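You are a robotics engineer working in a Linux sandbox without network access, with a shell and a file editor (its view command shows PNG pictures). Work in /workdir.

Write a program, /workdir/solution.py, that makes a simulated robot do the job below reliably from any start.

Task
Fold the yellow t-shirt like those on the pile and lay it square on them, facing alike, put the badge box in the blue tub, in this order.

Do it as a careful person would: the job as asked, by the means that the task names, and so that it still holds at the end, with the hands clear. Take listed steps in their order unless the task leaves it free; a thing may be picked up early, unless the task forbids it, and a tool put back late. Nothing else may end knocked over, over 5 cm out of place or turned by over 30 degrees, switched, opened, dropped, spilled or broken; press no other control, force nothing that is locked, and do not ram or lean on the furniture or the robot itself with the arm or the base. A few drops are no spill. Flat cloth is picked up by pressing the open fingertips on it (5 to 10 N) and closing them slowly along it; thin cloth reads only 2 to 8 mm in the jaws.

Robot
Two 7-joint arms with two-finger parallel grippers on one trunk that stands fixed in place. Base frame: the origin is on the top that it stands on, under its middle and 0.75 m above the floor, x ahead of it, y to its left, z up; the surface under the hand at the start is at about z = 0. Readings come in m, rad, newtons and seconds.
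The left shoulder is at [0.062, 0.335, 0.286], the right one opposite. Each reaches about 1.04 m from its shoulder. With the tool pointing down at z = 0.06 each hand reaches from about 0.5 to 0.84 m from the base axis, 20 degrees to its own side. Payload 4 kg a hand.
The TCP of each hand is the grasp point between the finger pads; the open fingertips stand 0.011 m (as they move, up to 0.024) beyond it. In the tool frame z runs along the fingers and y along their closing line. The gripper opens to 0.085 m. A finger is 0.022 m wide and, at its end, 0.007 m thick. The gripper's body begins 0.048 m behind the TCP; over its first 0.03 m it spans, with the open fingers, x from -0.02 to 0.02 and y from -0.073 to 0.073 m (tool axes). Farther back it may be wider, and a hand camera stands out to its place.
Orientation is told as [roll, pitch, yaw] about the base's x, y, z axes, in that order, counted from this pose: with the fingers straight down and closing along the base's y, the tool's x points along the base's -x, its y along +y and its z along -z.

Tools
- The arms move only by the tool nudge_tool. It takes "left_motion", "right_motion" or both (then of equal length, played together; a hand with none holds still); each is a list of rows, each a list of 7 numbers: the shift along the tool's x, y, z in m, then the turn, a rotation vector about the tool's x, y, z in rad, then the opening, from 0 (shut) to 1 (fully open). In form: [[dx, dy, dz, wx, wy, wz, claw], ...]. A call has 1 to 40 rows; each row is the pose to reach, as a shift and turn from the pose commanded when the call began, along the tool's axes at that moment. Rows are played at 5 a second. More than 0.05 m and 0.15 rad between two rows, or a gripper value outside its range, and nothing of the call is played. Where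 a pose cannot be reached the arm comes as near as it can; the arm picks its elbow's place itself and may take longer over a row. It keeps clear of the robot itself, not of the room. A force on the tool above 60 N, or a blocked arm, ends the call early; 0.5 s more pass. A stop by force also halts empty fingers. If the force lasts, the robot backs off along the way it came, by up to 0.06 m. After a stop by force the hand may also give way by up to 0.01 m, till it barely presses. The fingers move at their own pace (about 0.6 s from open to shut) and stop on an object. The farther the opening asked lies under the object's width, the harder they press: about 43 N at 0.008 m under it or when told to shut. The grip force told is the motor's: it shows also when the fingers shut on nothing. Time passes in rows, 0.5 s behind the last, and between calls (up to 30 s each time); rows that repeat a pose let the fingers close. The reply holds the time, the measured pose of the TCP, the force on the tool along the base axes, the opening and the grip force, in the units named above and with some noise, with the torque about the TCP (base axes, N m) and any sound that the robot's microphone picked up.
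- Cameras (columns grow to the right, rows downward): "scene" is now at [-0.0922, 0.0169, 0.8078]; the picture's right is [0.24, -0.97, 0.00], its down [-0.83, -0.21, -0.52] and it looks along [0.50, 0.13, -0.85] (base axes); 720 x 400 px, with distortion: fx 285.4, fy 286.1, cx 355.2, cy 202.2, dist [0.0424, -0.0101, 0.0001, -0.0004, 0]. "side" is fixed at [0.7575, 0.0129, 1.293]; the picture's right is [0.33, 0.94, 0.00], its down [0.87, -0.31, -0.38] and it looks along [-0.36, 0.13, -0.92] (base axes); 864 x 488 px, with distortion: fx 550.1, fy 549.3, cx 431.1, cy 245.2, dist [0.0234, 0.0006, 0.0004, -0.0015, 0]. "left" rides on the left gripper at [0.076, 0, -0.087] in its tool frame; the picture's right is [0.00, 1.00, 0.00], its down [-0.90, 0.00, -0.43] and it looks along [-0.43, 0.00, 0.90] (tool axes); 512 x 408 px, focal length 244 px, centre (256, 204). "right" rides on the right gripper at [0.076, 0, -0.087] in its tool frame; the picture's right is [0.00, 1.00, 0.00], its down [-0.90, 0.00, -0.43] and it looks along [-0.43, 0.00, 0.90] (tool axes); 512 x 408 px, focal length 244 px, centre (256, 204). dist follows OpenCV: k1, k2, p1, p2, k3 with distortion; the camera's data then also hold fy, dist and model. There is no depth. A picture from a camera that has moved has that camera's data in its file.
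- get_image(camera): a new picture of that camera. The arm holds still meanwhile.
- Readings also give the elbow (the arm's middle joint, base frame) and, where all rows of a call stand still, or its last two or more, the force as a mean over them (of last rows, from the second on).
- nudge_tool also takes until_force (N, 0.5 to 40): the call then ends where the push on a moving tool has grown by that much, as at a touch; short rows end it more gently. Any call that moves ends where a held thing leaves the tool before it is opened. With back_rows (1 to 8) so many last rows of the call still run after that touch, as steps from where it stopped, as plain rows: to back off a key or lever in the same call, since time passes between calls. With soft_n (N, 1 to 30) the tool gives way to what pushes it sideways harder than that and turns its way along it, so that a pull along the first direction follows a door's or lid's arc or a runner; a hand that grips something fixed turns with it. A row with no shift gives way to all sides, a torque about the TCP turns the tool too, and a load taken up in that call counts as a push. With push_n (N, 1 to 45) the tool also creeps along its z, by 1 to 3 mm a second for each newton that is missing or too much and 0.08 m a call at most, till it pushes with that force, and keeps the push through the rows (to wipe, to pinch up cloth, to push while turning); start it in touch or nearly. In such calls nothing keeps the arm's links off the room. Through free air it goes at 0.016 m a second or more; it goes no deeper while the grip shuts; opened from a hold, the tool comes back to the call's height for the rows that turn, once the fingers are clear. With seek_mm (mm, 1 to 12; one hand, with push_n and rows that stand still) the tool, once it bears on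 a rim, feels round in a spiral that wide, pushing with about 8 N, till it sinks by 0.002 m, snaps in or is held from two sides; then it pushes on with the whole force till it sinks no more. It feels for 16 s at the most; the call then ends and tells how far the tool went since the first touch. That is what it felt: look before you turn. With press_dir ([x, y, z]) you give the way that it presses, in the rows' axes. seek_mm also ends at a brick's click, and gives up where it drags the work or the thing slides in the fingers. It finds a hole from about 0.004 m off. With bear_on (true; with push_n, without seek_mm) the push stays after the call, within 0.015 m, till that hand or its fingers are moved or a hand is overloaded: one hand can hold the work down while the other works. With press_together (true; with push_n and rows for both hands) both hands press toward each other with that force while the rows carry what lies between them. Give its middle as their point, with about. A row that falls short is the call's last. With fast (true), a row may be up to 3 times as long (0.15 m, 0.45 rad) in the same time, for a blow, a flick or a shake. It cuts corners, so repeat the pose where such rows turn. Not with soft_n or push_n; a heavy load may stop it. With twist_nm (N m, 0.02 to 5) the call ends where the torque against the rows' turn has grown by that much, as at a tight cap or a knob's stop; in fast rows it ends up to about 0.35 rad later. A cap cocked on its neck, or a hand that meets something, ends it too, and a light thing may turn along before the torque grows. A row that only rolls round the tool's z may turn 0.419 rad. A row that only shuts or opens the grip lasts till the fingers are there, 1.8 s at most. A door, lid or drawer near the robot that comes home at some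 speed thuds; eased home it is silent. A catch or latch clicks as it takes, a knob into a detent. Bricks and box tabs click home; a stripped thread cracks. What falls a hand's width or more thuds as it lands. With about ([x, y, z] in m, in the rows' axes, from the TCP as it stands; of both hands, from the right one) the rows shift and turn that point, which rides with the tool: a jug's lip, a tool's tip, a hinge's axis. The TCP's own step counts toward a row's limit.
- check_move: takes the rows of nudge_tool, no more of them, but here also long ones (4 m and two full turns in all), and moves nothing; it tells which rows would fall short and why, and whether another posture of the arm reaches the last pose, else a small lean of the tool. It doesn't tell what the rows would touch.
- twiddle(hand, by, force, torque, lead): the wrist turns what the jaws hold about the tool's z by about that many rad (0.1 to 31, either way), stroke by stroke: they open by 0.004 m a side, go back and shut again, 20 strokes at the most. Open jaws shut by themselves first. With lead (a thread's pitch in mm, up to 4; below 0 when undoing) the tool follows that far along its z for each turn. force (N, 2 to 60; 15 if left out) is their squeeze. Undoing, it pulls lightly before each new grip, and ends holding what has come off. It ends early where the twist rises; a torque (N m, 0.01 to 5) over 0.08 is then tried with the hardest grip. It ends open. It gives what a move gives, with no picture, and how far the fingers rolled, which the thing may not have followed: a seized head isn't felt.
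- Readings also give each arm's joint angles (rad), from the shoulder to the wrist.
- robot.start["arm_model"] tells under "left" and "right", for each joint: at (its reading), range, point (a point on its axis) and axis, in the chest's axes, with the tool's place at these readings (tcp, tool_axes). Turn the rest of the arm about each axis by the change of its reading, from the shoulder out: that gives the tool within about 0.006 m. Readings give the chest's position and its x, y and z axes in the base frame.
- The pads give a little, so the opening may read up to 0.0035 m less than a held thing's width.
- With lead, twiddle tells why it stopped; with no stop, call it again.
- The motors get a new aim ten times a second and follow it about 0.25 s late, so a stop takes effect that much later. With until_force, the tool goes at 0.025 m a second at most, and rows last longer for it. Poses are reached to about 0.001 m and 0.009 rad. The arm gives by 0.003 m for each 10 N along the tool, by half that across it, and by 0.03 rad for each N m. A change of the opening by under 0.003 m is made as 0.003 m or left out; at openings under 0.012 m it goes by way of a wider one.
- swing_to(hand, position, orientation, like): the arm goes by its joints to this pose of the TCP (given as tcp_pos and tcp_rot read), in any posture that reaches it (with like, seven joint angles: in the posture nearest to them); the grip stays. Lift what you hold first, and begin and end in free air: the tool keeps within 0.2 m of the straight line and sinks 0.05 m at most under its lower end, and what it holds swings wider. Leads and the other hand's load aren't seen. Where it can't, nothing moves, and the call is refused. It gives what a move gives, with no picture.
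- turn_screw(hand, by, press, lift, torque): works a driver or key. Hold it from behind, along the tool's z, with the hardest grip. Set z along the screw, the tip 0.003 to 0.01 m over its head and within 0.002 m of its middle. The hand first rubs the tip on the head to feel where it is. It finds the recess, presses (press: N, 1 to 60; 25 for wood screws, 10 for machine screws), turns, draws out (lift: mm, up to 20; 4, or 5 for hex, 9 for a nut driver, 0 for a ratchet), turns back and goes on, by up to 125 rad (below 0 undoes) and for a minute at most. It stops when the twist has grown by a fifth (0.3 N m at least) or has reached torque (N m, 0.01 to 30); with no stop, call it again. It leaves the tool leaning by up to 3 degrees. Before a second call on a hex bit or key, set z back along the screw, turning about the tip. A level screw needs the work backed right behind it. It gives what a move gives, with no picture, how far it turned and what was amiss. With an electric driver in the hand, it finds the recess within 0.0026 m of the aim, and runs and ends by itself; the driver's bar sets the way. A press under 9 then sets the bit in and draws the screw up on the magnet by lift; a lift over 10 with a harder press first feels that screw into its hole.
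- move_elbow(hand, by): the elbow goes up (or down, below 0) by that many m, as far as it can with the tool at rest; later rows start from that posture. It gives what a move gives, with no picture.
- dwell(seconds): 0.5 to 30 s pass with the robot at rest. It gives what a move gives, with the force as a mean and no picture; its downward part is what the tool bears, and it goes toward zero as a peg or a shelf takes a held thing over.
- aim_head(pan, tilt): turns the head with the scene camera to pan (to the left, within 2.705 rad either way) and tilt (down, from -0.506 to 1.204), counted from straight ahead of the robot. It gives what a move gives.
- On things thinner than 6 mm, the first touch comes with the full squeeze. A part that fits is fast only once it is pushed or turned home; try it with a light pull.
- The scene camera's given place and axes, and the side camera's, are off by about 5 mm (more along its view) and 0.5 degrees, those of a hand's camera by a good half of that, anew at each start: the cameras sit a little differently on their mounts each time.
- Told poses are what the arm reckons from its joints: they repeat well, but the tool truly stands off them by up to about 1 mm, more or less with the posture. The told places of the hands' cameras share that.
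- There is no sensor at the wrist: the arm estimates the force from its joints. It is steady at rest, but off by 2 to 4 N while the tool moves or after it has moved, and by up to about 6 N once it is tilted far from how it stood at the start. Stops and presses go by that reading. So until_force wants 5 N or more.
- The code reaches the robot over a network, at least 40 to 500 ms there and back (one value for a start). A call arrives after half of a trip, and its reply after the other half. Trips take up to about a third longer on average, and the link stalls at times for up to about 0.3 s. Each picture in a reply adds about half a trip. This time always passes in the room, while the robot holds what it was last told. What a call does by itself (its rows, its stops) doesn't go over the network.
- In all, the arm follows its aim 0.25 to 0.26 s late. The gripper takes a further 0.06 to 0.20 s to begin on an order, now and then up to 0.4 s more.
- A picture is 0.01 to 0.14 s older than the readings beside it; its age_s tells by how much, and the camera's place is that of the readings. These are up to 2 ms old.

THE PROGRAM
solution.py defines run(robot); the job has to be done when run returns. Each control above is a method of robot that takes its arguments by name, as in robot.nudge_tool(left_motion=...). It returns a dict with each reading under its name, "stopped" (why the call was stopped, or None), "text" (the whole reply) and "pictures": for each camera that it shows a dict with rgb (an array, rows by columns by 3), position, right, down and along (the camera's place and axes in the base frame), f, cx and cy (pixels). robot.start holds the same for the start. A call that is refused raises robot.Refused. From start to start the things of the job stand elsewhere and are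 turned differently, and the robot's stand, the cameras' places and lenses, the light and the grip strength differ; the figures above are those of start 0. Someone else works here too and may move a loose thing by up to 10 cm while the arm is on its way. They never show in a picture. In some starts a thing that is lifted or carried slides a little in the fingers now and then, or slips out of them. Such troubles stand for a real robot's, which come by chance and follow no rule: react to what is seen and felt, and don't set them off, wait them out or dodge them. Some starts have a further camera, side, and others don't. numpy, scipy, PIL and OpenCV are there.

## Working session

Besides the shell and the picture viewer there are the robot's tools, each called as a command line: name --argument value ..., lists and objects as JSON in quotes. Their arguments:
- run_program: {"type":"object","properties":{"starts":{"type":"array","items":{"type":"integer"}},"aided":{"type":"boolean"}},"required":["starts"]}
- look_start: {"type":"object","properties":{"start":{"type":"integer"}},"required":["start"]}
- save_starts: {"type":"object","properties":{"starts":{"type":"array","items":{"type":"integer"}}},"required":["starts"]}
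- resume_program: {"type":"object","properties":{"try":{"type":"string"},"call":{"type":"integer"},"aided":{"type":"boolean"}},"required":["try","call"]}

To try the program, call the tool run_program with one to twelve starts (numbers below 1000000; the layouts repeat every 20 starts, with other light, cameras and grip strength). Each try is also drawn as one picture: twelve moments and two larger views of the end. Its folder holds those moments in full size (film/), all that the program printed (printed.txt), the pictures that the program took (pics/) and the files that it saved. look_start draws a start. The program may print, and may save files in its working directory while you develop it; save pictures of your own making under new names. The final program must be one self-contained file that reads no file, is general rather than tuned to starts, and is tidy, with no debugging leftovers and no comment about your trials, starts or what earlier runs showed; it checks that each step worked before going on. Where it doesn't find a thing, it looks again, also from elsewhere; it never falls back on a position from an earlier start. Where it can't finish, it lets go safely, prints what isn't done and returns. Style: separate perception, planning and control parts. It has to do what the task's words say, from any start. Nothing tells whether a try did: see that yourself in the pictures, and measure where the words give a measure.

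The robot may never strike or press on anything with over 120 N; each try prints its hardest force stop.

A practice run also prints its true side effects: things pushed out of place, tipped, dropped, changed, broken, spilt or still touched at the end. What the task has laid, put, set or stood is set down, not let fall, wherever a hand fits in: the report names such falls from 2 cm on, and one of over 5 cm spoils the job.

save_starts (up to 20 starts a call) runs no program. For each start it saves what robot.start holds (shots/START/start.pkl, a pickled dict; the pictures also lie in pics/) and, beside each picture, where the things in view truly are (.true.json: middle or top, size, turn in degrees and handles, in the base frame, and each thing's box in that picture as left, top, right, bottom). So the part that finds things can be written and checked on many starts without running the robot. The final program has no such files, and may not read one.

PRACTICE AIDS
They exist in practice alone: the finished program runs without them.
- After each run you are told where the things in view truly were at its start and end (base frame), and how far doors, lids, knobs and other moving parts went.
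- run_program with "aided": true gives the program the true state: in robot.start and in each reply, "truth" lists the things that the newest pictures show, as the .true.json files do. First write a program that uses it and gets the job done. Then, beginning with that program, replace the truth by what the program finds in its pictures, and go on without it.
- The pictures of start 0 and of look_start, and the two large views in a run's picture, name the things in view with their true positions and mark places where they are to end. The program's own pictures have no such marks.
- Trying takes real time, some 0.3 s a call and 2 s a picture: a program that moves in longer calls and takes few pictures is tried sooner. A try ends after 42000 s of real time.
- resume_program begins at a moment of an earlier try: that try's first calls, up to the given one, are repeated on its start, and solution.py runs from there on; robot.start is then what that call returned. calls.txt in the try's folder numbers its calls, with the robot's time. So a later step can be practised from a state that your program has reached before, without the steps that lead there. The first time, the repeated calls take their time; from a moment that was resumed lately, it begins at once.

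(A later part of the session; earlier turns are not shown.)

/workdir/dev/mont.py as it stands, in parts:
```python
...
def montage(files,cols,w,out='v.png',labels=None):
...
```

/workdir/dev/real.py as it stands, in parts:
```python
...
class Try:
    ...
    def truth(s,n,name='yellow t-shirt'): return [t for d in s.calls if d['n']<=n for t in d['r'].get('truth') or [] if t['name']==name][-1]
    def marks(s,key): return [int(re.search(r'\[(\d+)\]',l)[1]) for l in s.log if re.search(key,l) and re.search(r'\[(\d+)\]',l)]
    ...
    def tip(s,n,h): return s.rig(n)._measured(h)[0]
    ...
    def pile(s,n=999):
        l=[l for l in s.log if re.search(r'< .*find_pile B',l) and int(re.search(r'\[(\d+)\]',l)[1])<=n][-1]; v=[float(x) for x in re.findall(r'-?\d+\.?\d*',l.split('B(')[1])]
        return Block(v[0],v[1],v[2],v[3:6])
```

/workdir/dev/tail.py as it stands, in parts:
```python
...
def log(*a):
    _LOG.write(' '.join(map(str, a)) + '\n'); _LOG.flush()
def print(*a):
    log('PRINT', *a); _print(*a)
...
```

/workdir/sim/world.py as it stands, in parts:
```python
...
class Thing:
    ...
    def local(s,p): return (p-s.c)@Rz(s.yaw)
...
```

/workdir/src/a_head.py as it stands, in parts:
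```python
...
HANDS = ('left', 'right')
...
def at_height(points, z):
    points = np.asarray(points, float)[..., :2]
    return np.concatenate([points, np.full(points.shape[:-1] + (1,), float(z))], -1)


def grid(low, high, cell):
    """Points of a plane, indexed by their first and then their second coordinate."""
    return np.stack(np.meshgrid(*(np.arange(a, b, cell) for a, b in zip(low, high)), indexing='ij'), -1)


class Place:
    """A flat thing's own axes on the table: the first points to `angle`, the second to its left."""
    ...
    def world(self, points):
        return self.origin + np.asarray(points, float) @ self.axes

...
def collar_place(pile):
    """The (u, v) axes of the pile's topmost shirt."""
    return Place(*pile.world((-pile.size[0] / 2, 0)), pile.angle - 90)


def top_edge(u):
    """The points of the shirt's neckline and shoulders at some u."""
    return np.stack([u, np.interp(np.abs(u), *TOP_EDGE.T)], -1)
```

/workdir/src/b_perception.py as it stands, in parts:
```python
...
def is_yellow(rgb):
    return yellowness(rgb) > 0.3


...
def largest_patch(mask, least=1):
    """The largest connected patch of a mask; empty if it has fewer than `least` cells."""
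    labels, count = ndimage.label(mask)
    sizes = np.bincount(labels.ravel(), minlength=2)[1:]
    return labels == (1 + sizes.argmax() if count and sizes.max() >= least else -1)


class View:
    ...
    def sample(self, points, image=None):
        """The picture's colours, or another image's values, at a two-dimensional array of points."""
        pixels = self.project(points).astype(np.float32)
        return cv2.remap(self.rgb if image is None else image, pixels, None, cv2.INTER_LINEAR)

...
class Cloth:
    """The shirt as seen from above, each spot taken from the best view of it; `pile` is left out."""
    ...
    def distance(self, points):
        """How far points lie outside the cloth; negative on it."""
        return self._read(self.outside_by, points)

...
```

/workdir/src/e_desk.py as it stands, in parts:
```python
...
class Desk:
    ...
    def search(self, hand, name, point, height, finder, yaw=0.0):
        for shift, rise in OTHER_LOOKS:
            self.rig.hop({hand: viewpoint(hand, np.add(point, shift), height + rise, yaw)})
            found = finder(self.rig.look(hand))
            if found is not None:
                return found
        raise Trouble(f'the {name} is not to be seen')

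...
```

View /workdir/sim/v.png

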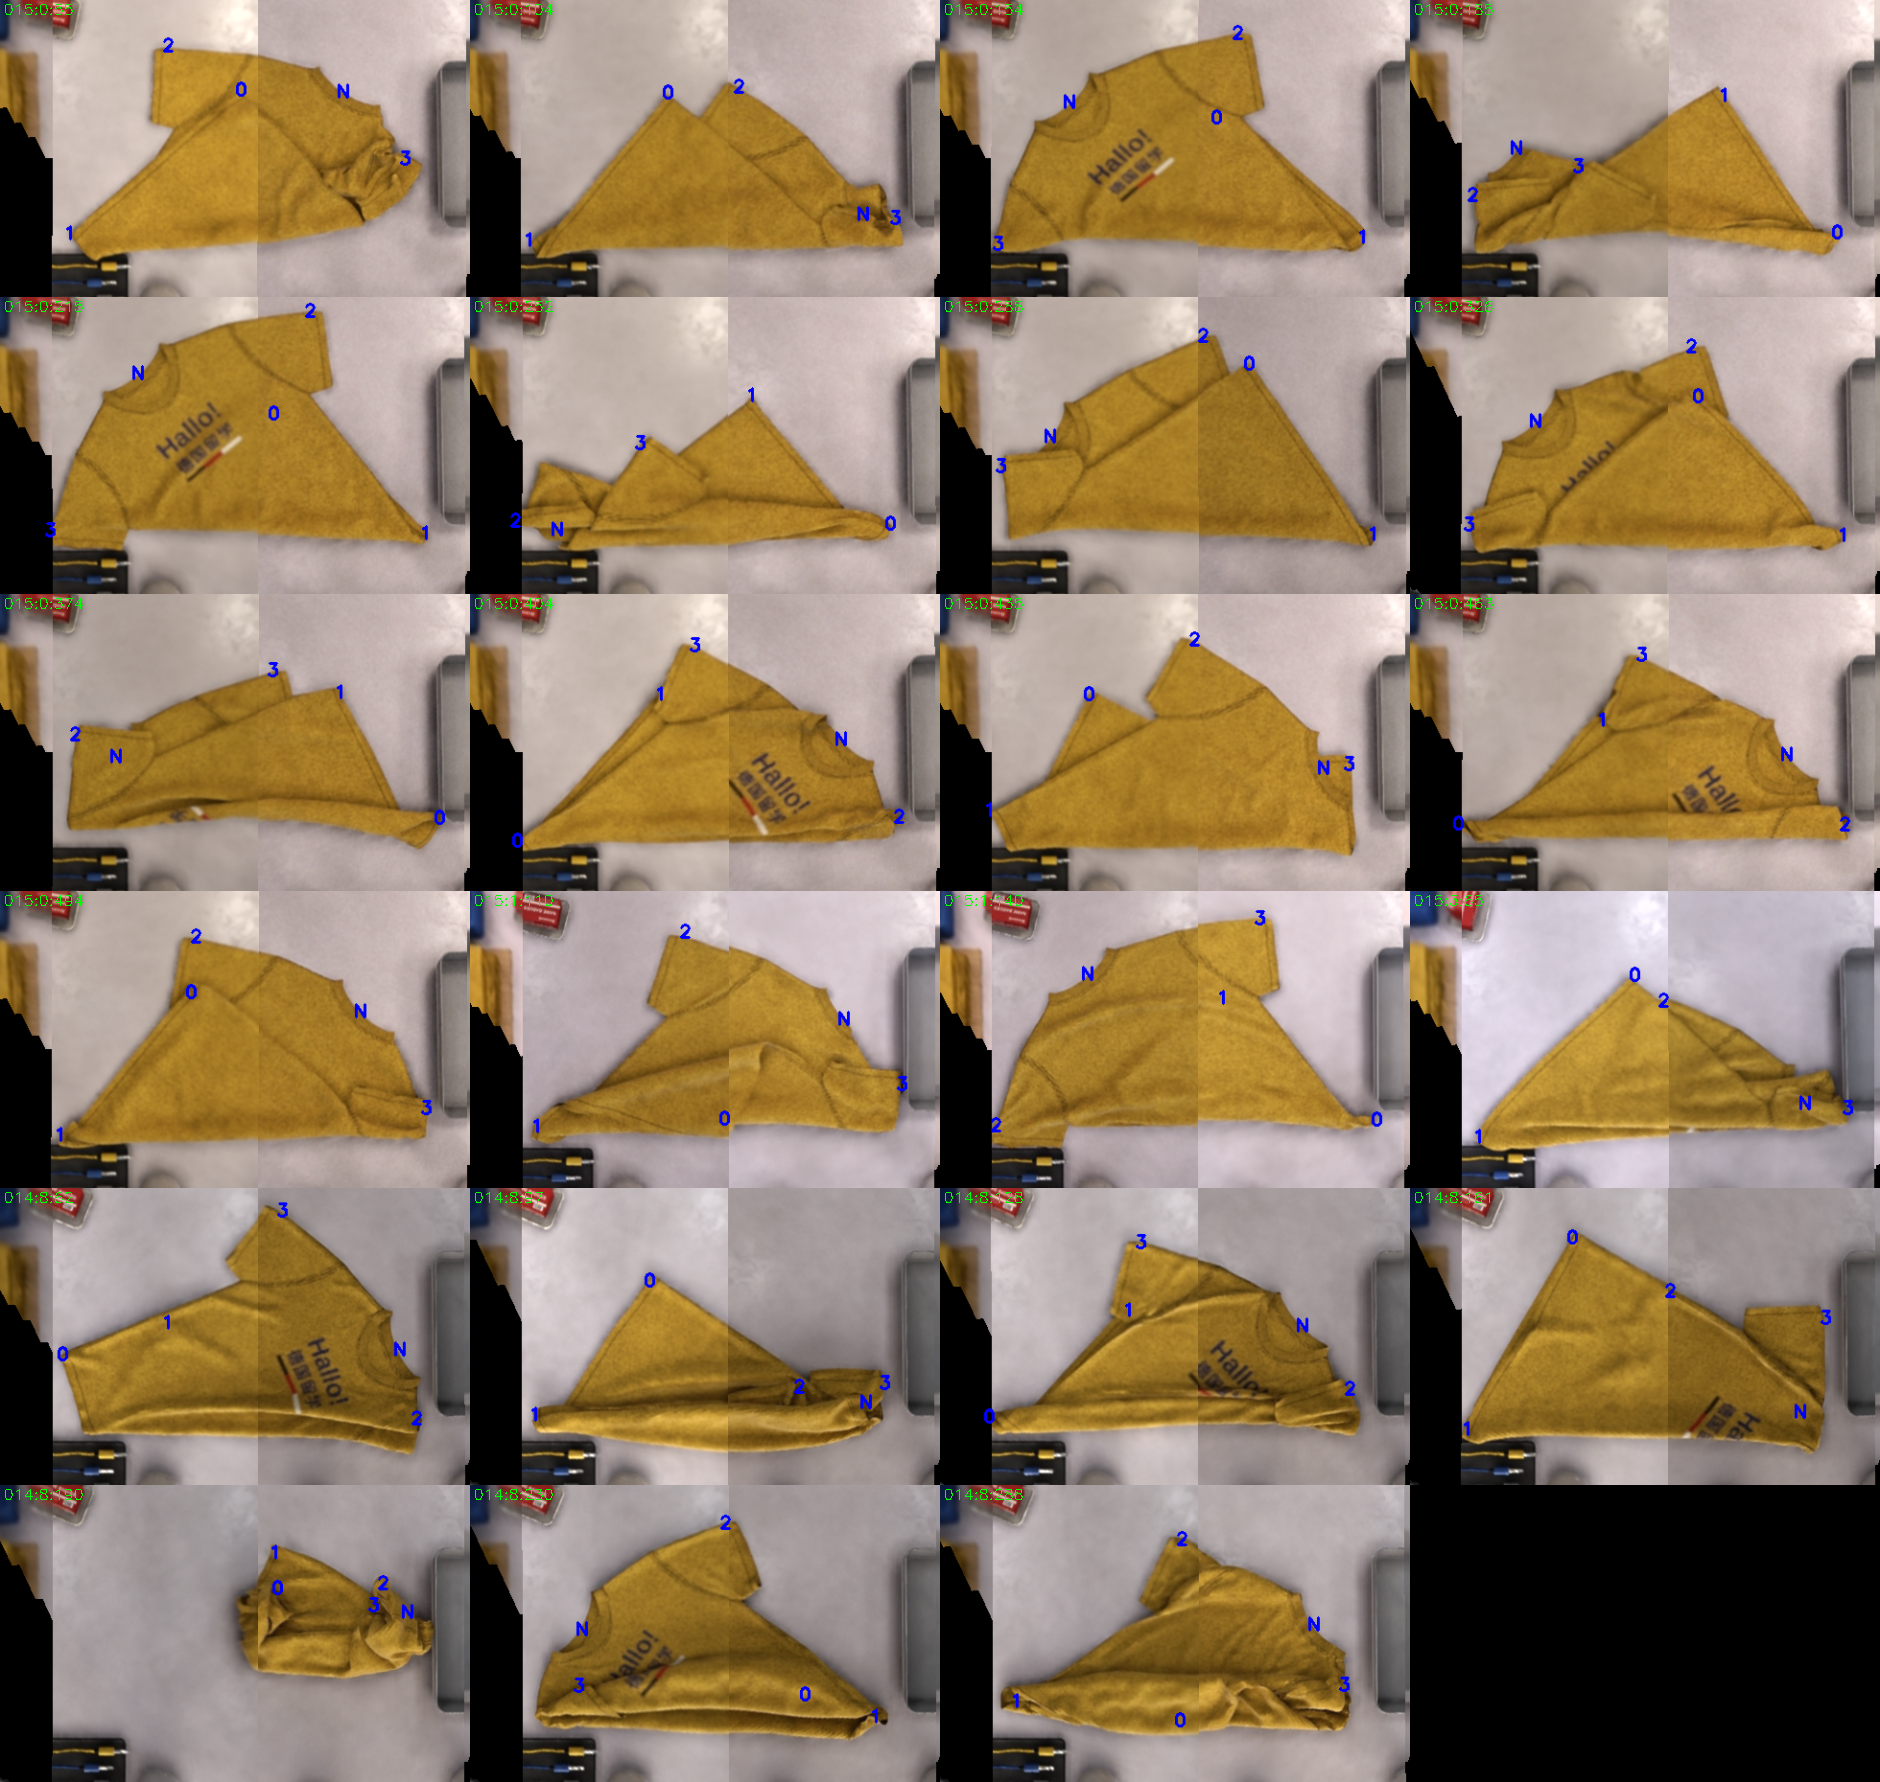

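```bash
cd /workdir; cat > /tmp/b.py <<'EOF'
import sys; sys.path.insert(0,'/workdir/dev')
from real import *
for run,lanes in (('015',(1,2,3,4,11)),('014',(5,6,7,8,9))):
  for lane in lanes:
    T=Try(run,lane); i=[k for k,l in enumerate(T.log) if re.search(r'> .*lay_on_pile',l)][0]; n=int(re.search(r'\[(\d+)\]',T.log[i])[1])
    l=[l for l in T.log[:i] if 'find_print' in l and 'P(' in l][-1]; v=[float(x) for x in re.findall(r'-?\d+\.?\d*',l.split('P(')[1])]; pl=Place(*v[:3])
    t=T.truth(n); c=pl.local(np.array(t['own_corners']+[t['neck']])); m=[l for l in T.log[i:] if 'fold_misfits' in l][0].split('fold_misfits')[1]
    np_=T.marks(r'< .*pinch None'); k=min(x for x in np_ if x>n)
    g=np.array([pl.local(T.tip(k,h)) for h in HANDS])
    print(run,lane,'hem',c[0],c[1],'at .15:',round(c[1,1]+(c[0,1]-c[1,1])*(.15-c[1,0])/(c[0,0]-c[1,0]),3),'sleeves',c[2],c[3],'neck',c[4],'misfit',m,'grips',g.ravel(),'corners',pl.local(np.array(t['corners'])).ravel(),t['top_z'])
EOF
python3 /tmp/b.py; cat sim/devtest.py | head -40
```

```text
015 1 hem [0.223 0.06 ] [-0.211  0.082] at .15: 0.064 sleeves [-0.254  0.19 ] [0.256 0.135] neck [-0.005  0.003] misfit  [ 0.001 -0.01 ] grips [0.152 0.345 0.15  0.103] corners [ 0.222  0.333 -0.228  0.364 -0.24   0.082  0.25   0.083] 0.037
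015 2 hem [0.256 0.079] [-0.228  0.039] at .15: 0.07 sleeves [-0.231  0.181] [0.27  0.145] neck [-0.002  0.013] misfit  [-0.006 -0.002] grips [0.15  0.353 0.15  0.121] corners [ 0.231  0.366 -0.234  0.351 -0.228  0.039  0.256  0.079] 0.033
015 3 hem [0.239 0.08 ] [-0.234  0.054] at .15: 0.075 sleeves [-0.257  0.18 ] [0.253 0.16 ] neck [-0.001  0.018] misfit  [-0.007  0.003] grips [0.146 0.353 0.147 0.123] corners [ 0.228  0.359 -0.235  0.348 -0.242  0.055  0.239  0.08 ] 0.037
015 4 hem [0.237 0.075] [-0.23   0.045] at .15: 0.07 sleeves [-0.238  0.187] [0.273 0.192] neck [-0.002  0.007] misfit  [-0.004 -0.   ] grips [0.151 0.35  0.147 0.113] corners [ 0.233  0.363 -0.224  0.347 -0.23   0.045  0.237  0.075] 0.043
015 11 hem [0.22  0.059] [-0.234  0.065] at .15: 0.06 sleeves [-0.255  0.165] [0.259 0.127] neck [0.001 0.013] misfit  [-0.002 -0.008] grips [0.146 0.347 0.15  0.109] corners [ 0.226  0.351 -0.221  0.354 -0.28   0.103  0.279  0.103] 0.029
014 5 hem [0.249 0.134] [-0.211  0.045] at .15: 0.115 sleeves [-0.269  0.158] [0.265 0.181] neck [-0.001  0.012] misfit  [-0.004  0.014] grips [0.148 0.362 0.146 0.138] corners [ 0.22   0.383 -0.254  0.335 -0.211  0.037  0.263  0.118] 0.035
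014 6 hem [0.248 0.11 ] [-0.222  0.031] at .15: 0.093 sleeves [-0.243  0.146] [0.29 0.17] neck [0.001 0.008] misfit  [-0.004  0.011] grips [0.147 0.365 0.149 0.122] corners [ 0.23   0.375 -0.228  0.334 -0.222  0.031  0.29   0.117] 0.032
014 7 hem [0.238 0.13 ] [-0.23   0.108] at .15: 0.126 sleeves [-0.253  0.148] [0.27  0.156] neck [-0.001  0.011] misfit  [0.013 0.024] grips [0.152 0.379 0.15  0.153] corners [ 0.236  0.38  -0.237  0.364 -0.294  0.117  0.282  0.112] 0.032
014 8 hem [0.221 0.13 ] [-0.221  0.154] at .15: 0.134 sleeves [-0.227  0.165] [0.215 0.14 ] neck [-0.014  0.03 ] misfit  [0.023 0.013] grips [0.151 0.37  0.152 0.158] corners [ 0.213  0.376 -0.21   0.394 -0.288  0.141  0.27   0.142] 0.039
014 9 hem [0.186 0.063] [-0.242  0.142] at .15: 0.07 sleeves [-0.275  0.139] [0.235 0.181] neck [-0.002  0.013] misfit  [ 0.019 -0.011] grips [0.145 0.34  0.149 0.095] corners [ 0.234  0.352 -0.229  0.386 -0.309  0.13   0.239  0.076] 0.032
"""run /workdir/solution.py (dev build) in the stand-in"""
import os,sys,shutil,runpy
os.environ['OMP_NUM_THREADS']=os.environ['OPENBLAS_NUM_THREADS']='1'
from world import *
cv2.setNumThreads(1)
n=int(sys.argv[1]); out=f'/workdir/sim/o/000_start{n}'; shutil.rmtree(out,ignore_errors=True); os.makedirs(out); os.chdir(out)
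R=Robot(n,out=out,**{'lb':.016,'comp':.03,**eval('dict('+','.join(sys.argv[2:])+')')})
g={'__name__':'sol'}; exec(compile(open('/workdir/solution.py').read(),'solution.py','exec'),g)
_ft=g['Folder'].take_tip
def _take_tip(self,holder):
    R.rehang(holder); R.idle(.4); return _ft(self,holder)
g['Folder'].take_tip=_take_tip
g['run'](R); print({k:(np.round(T.c-T.c0,3).tolist()) for k,T in R.th.items()},'sim',round(R.t),'awake',round(R.awake))
```

```bash
cd /workdir; cat > dev/st6.py <<'EOF'
import sys; sys.path.insert(0,'/workdir/dev')
from real import *
import time
def heights_seen(views, points, levels):
    def agreement(z):
        grains = []
        for view in views:
            shade = np.log(view.sample(at_height(points, z)).sum(-1) + 10)
            grain = cv2.GaussianBlur(shade, (0, 0), 0.6) - cv2.GaussianBlur(shade, (0, 0), 2)
            grains.append(grain / np.sqrt(cv2.GaussianBlur(grain ** 2, (0, 0), 2) + 1e-6))
        return cv2.GaussianBlur(np.mean(np.multiply(grains, np.roll(grains, 1, 0)), 0), (0, 0), 3.5)
    scores = np.array([agreement(z) for z in levels])
    return ndimage.median_filter(levels[scores.argmax(0)], 7), scores.max(0)
if __name__=='__main__':
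  ims=[];labs=[]
  for lane in map(int,sys.argv[2].split(',')):
   for sel in eval(sys.argv[3]):
    T=Try(sys.argv[1],lane); n=T.marks(r'SQUARE \[')[0]; pile=T.pile(n); ls=sorted(k for k,(c,f) in T.files.items() if c=='left' and k>=n)
    vs=[T.view(ls[k]) for k in sel]; t=T.truth(n)
    pl=collar_place(pile); cells=grid((-.2,-.05),(.2,.43),.002)*(-1,1); pts=pl.world(cells); t0=time.time()
    h,m=heights_seen(vs,pts,np.arange(0.0,.125,.002)); print(time.time()-t0,np.percentile(m[60:140,60:200],[1,10,50]))
    P=np.dstack([pts,h]); Y=np.all([is_yellow(v.sample(P)) for v in vs],0)
    mask=ndimage.binary_fill_holes(largest_patch(ndimage.binary_opening(Y&(m>.3),iterations=2)))
    col=np.uint8(cv2.applyColorMap(np.uint8(np.clip((h-.03)/.08,0,1)*255),cv2.COLORMAP_JET)*(.3+.7*mask)[...,None])
    im=cv2.resize(np.ascontiguousarray(col.transpose(1,0,2)),None,fx=2,fy=2,interpolation=cv2.INTER_NEAREST)
    px=lambda u,v:(int((.2-u)*1000),int((v+.05)*1000))
    cv2.rectangle(im,px(.143,0),px(-.143,.372),(255,255,255),1)
    for c in pl.local(np.array(t['corners'])): cv2.circle(im,px(*c),4,(255,0,255),-1)
    ims.append(im); labs.append(f'{lane} {sel} top {t["top_z"]}')
  mont.montage(ims,6,320,labels=labs)
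EOF
python3 dev/st6.py 015 1,2,3,4,11 '[(0,1,2),(0,2,3),(0,1,2,3)]'
```

```text
1.1953871250152588 [0.498 0.611 0.739]
0.9767329692840576 [0.49  0.596 0.722]
1.2863855361938477 [0.506 0.612 0.74 ]
0.9944229125976562 [0.56  0.638 0.775]
1.0533771514892578 [0.568 0.644 0.778]
1.355933427810669 [0.562 0.643 0.78 ]
1.0141329765319824 [0.544 0.648 0.788]
1.0429801940917969 [0.527 0.64  0.778]
1.3488414287567139 [0.525 0.637 0.774]
1.0128145217895508 [0.383 0.496 0.642]
0.946052074432373 [0.373 0.481 0.626]
1.2899489402770996 [0.405 0.51  0.65 ]
1.0517637729644775 [0.57  0.669 0.797]
1.0504801273345947 [0.562 0.672 0.803]
1.4026274681091309 [0.573 0.671 0.801]
```

View /workdir/sim/v.png

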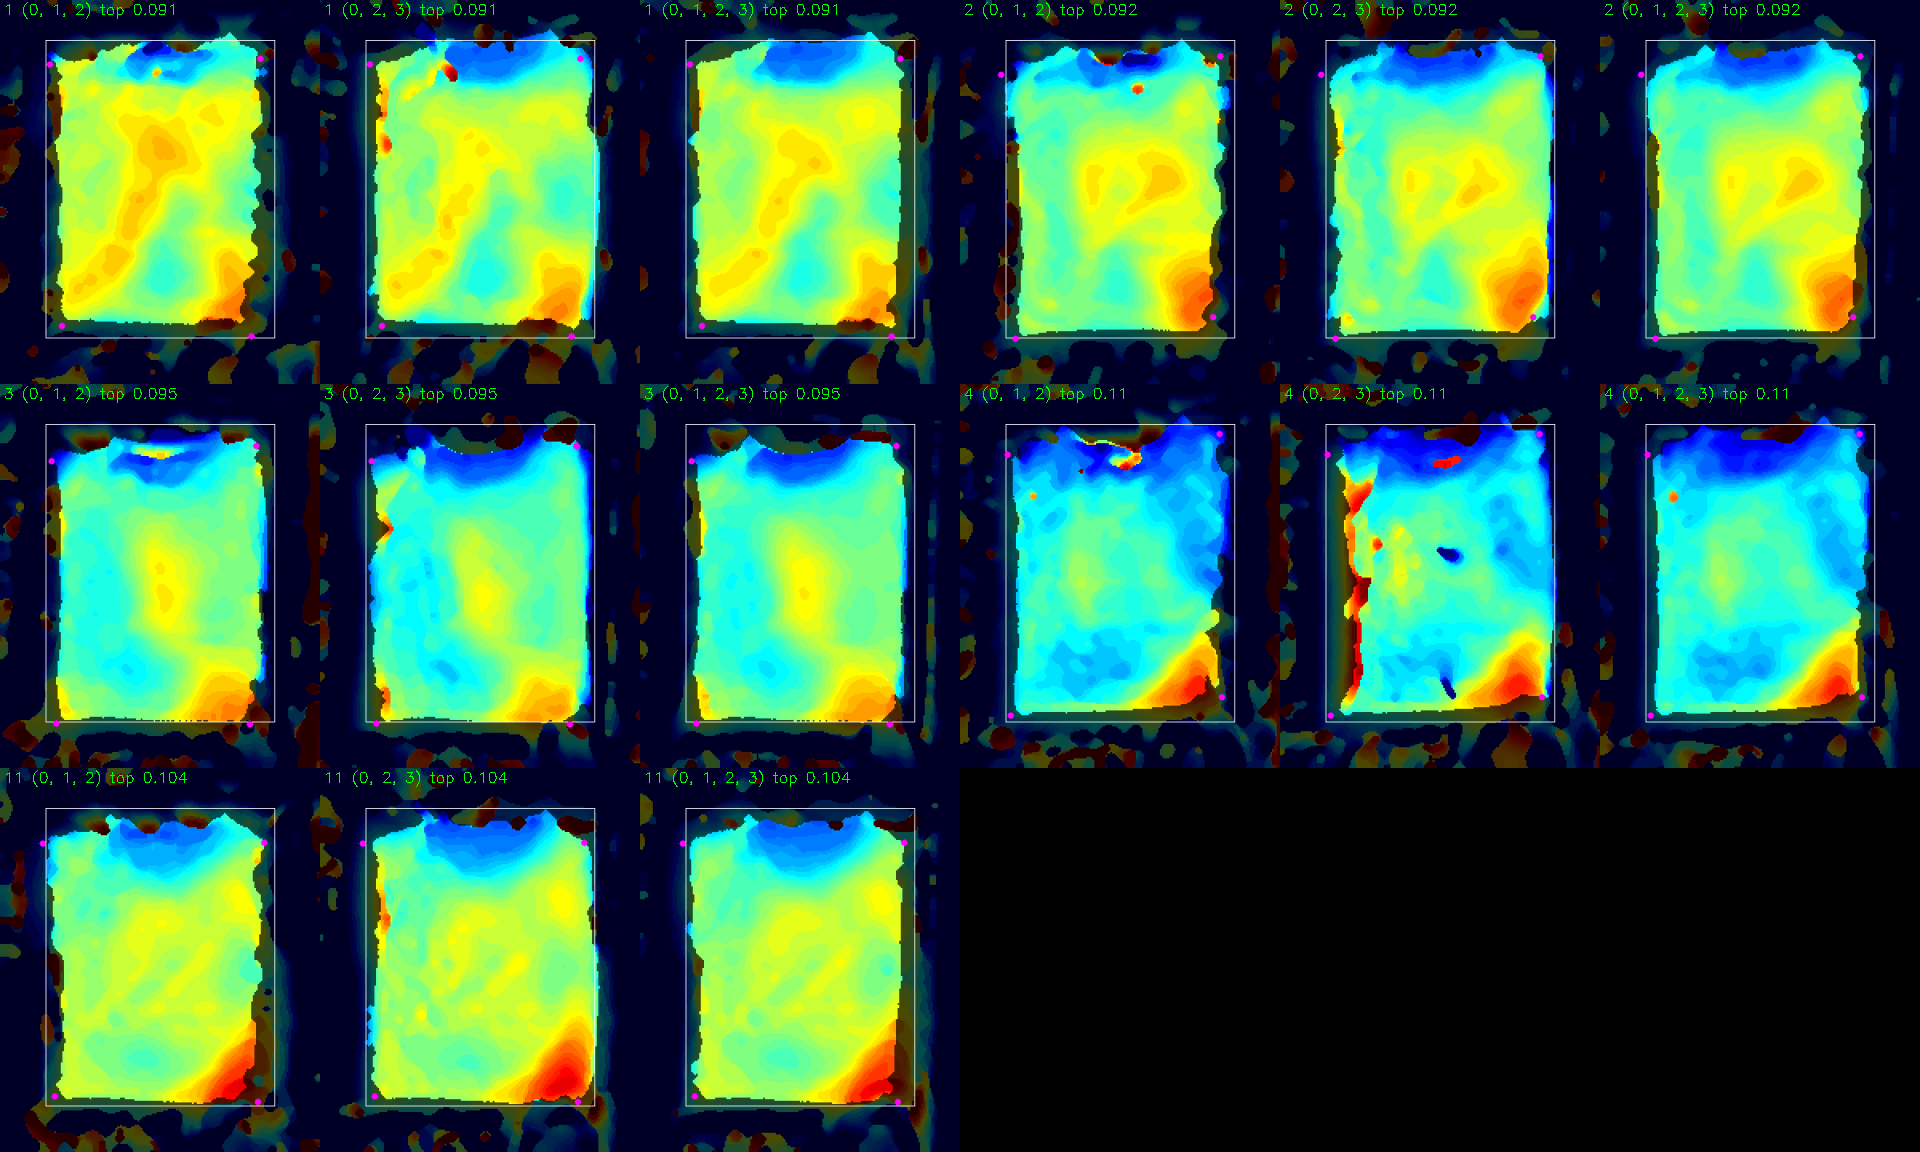

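```bash
cd /workdir; cat > /tmp/c.py <<'EOF'
import sys; sys.path.insert(0,'/workdir/dev')
from real import *
ims=[];labs=[]
for run,lanes in (('015',(1,2,3,4,11)),('014',(5,6,7,8,9))):
  for lane in lanes:
    T=Try(run,lane); i=[k for k,l in enumerate(T.log) if 'HALVED' in l][-1]; n=int(re.search(r'\[(\d+)\]',[l for l in T.log[:i] if re.search(r'\[(\d+)\]',l)][-1])[1])
    l=[l for l in T.log[:i] if 'find_print' in l and 'P(' in l][-1]; v=[float(x) for x in re.findall(r'-?\d+\.?\d*',l.split('P(')[1])]; pl=Place(*v[:3])
    view=T.view(n,'right'); cl=Cloth([view],T.pile(n))
    print(run,lane,np.round(1000*cl.distance(pl.world(top_edge(np.linspace(-.15,.15,21))))).astype(int),T.log[i][-14:])
    cells=grid((-.34,-.04),(.34,.42),.0015)*(-1,1); im=np.ascontiguousarray(np.uint8(np.clip(view.sample(at_height(pl.world(cells),.004))*1.3,0,255))[...,::-1].transpose(1,0,2))
    e=top_edge(np.linspace(-.3,.3,61)); cv2.polylines(im,[np.int32(np.c_[(.34-e[:,0])/.0015,(e[:,1]+.04)/.0015])],False,(255,0,0))
    ims.append(im); labs.append(f'{run}:{lane}')
mont.montage(ims,4,454,labels=labs)
EOF
python3 /tmp/c.py
```

```text
015 1 [  0  -1   0   1   1  -5  -5  -7  -8  -8 -10  -9 -10 -10  -8   2   1  -2  -4  -5  -7] .0 creased 0.2
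015 2 [-7 -7 -5 -4 -5  5  4  2  2  0 -2 -2 -3 -4 -2  3  4  3  1  2 -2] .0 creased 1.2
015 3 [-5 -4 -3 -3 -2  5  5  4  4  5  3  5  4  3  4  7 10 10  8  8  7] .0 creased 3.9
015 4 [-11 -10  -9  -8  -6  -7  -6 -10  -9  -9 -10 -10 -10  -9  -6  -7  -3  -5  -6  -6  -7] .0 creased 0.0
015 11 [-5 -4 -4 -1 -1  2  4  2  0  0 -3 -2 -3 -3 -2  2  4  3  2  1 -2] .0 creased 5.7Traceback (most recent call last):
  File "/tmp/c.py", line 6, in <module>
    T=Try(run,lane); i=[k for k,l in enumerate(T.log) if 'HALVED' in l][-1]; n=int(re.search(r'\[(\d+)\]',[l for l in T.log[:i] if re.search(r'\[(\d+)\]',l)][-1])[1])
                       ~~~~~~~~~~~~~~~~~~~~~~~~~~~~~~~~~~~~~~~~~~~~~~~~^^^^
IndexError: list index out of range
```

View /workdir/sim/v.png

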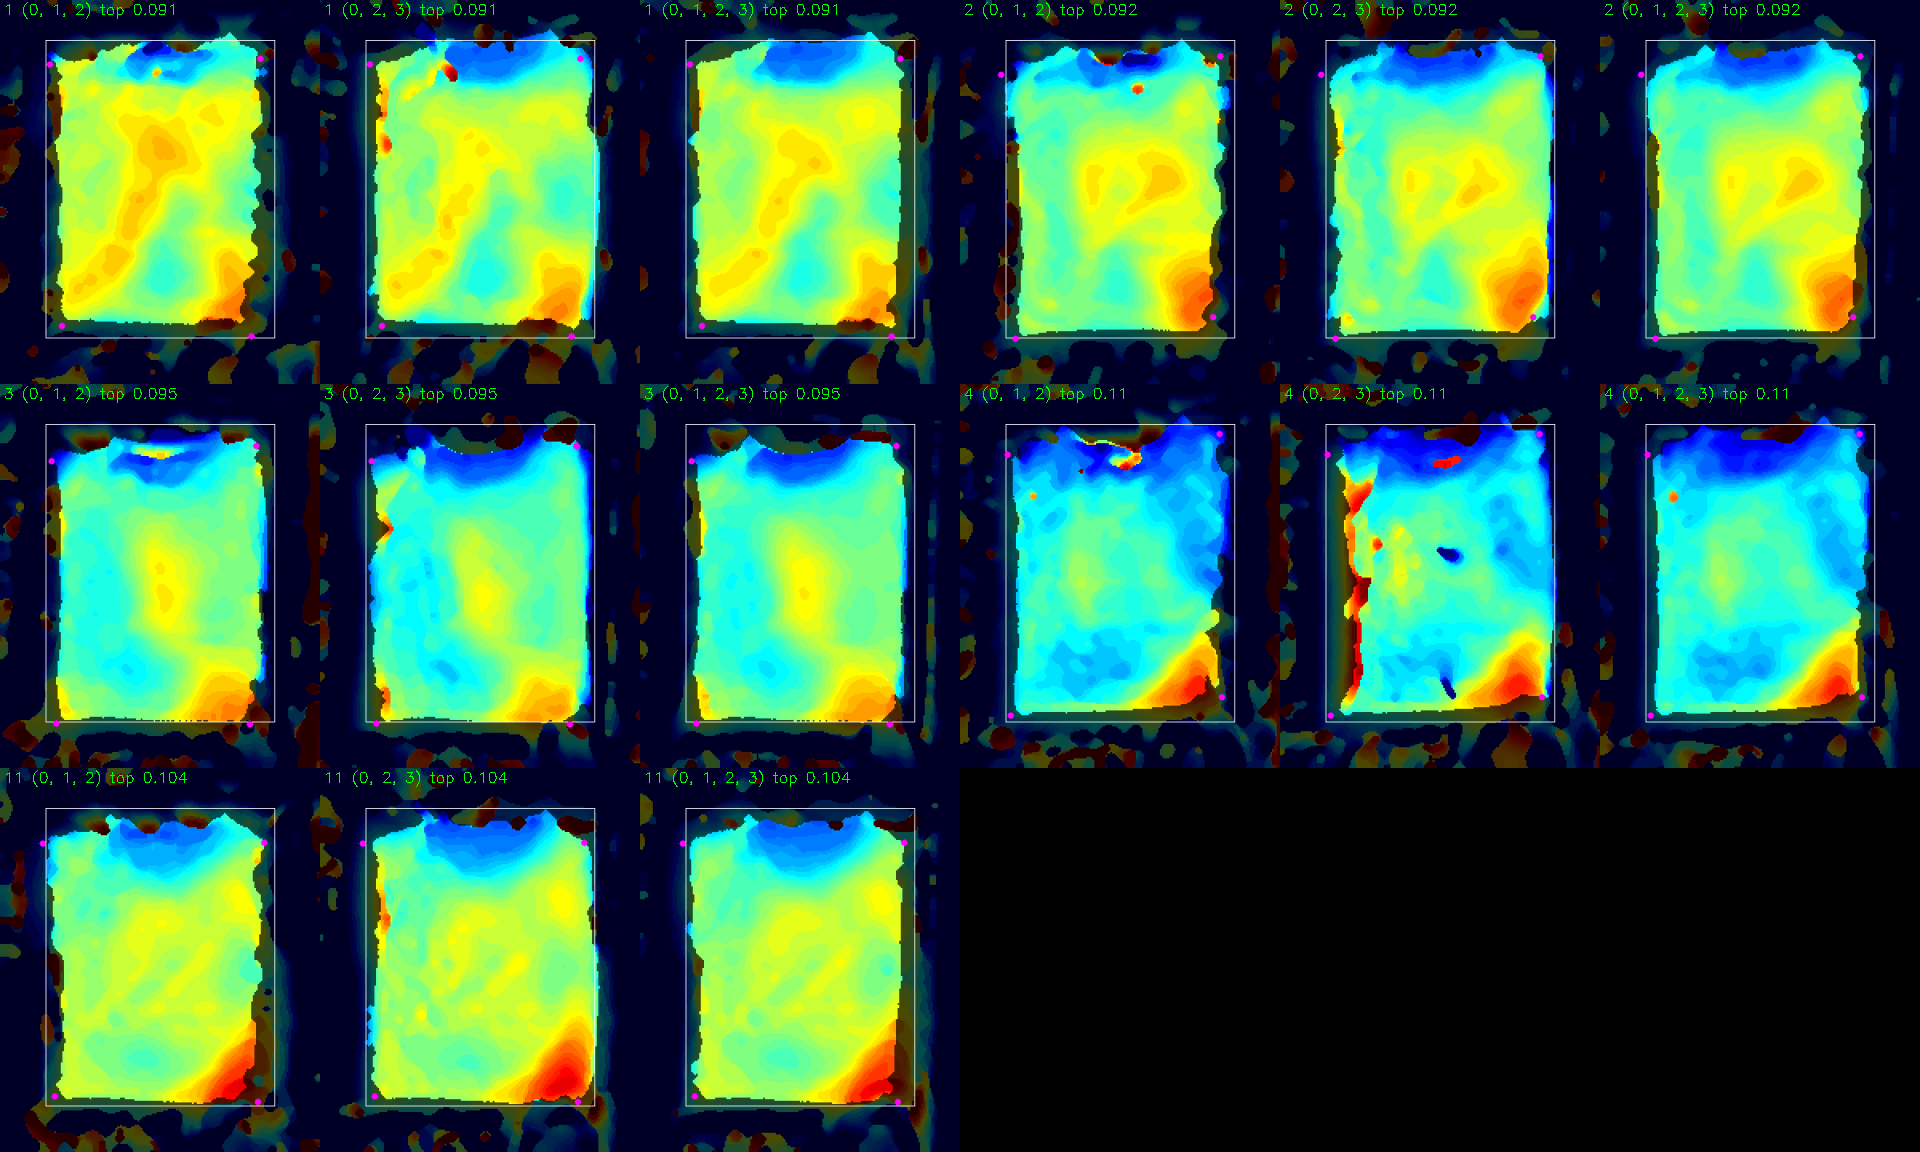

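```bash
cd /workdir; sed -i "s/if 'HALVED' in l\]\[-1\]/if 'is_halved True' in l][-1]/; s/T.log\[i\]\[-14:\]/T.log[i-1][-14:]/" /tmp/c.py; python3 /tmp/c.py
```

```text
015 1 [  0  -1   0   1   1  -5  -5  -7  -8  -8 -10  -9 -10 -10  -8   2   1  -2  -4  -5  -7]  0.001 -0.009]
015 2 [-7 -7 -5 -4 -5  5  4  2  2  0 -2 -2 -3 -4 -2  3  4  3  1  2 -2] -0.006 -0.001]
015 3 [-5 -4 -3 -3 -2  5  5  4  4  5  3  5  4  3  4  7 10 10  8  8  7] -0.006  0.003]
015 4 [-11 -10  -9  -8  -6  -7  -6 -10  -9  -9 -10 -10 -10  -9  -6  -7  -3  -5  -6  -6  -7] -0.003  0.001]
015 11 [-5 -4 -4 -1 -1  2  4  2  0  0 -3 -2 -3 -3 -2  2  4  3  2  1 -2] -0.002 -0.007]
014 5 [-19 -13 -13 -10  -9  -6  -5  -6  -6  -6  -6  -5  -4  -2   2  -1   3   4   5   7   8] -0.003  0.015]
014 6 [-11  -9  -7  -5  -3  -4   0  -2  -1  -1  -2   2   1   2   4  -1   3   3   4   4   4] -0.005  0.01 ]
014 7 [-6 -5 -4 -2 -3  0  3  0  2  0 -2 -2 -2 -3  0 -3  2  1  1  1  2]  [0.012 0.023]
014 8 [ 7  6  6  5 -2 15 15 13 12 12 10  9  8  7  4 12 14 15 15 16 15]  [0.023 0.013]
014 9 [-3 -4 -4 -3 -4  3  4  2  2  0 -2 -2 -2 -3 -2 -1  3  2  3  0  0]  0.02  -0.009]
```

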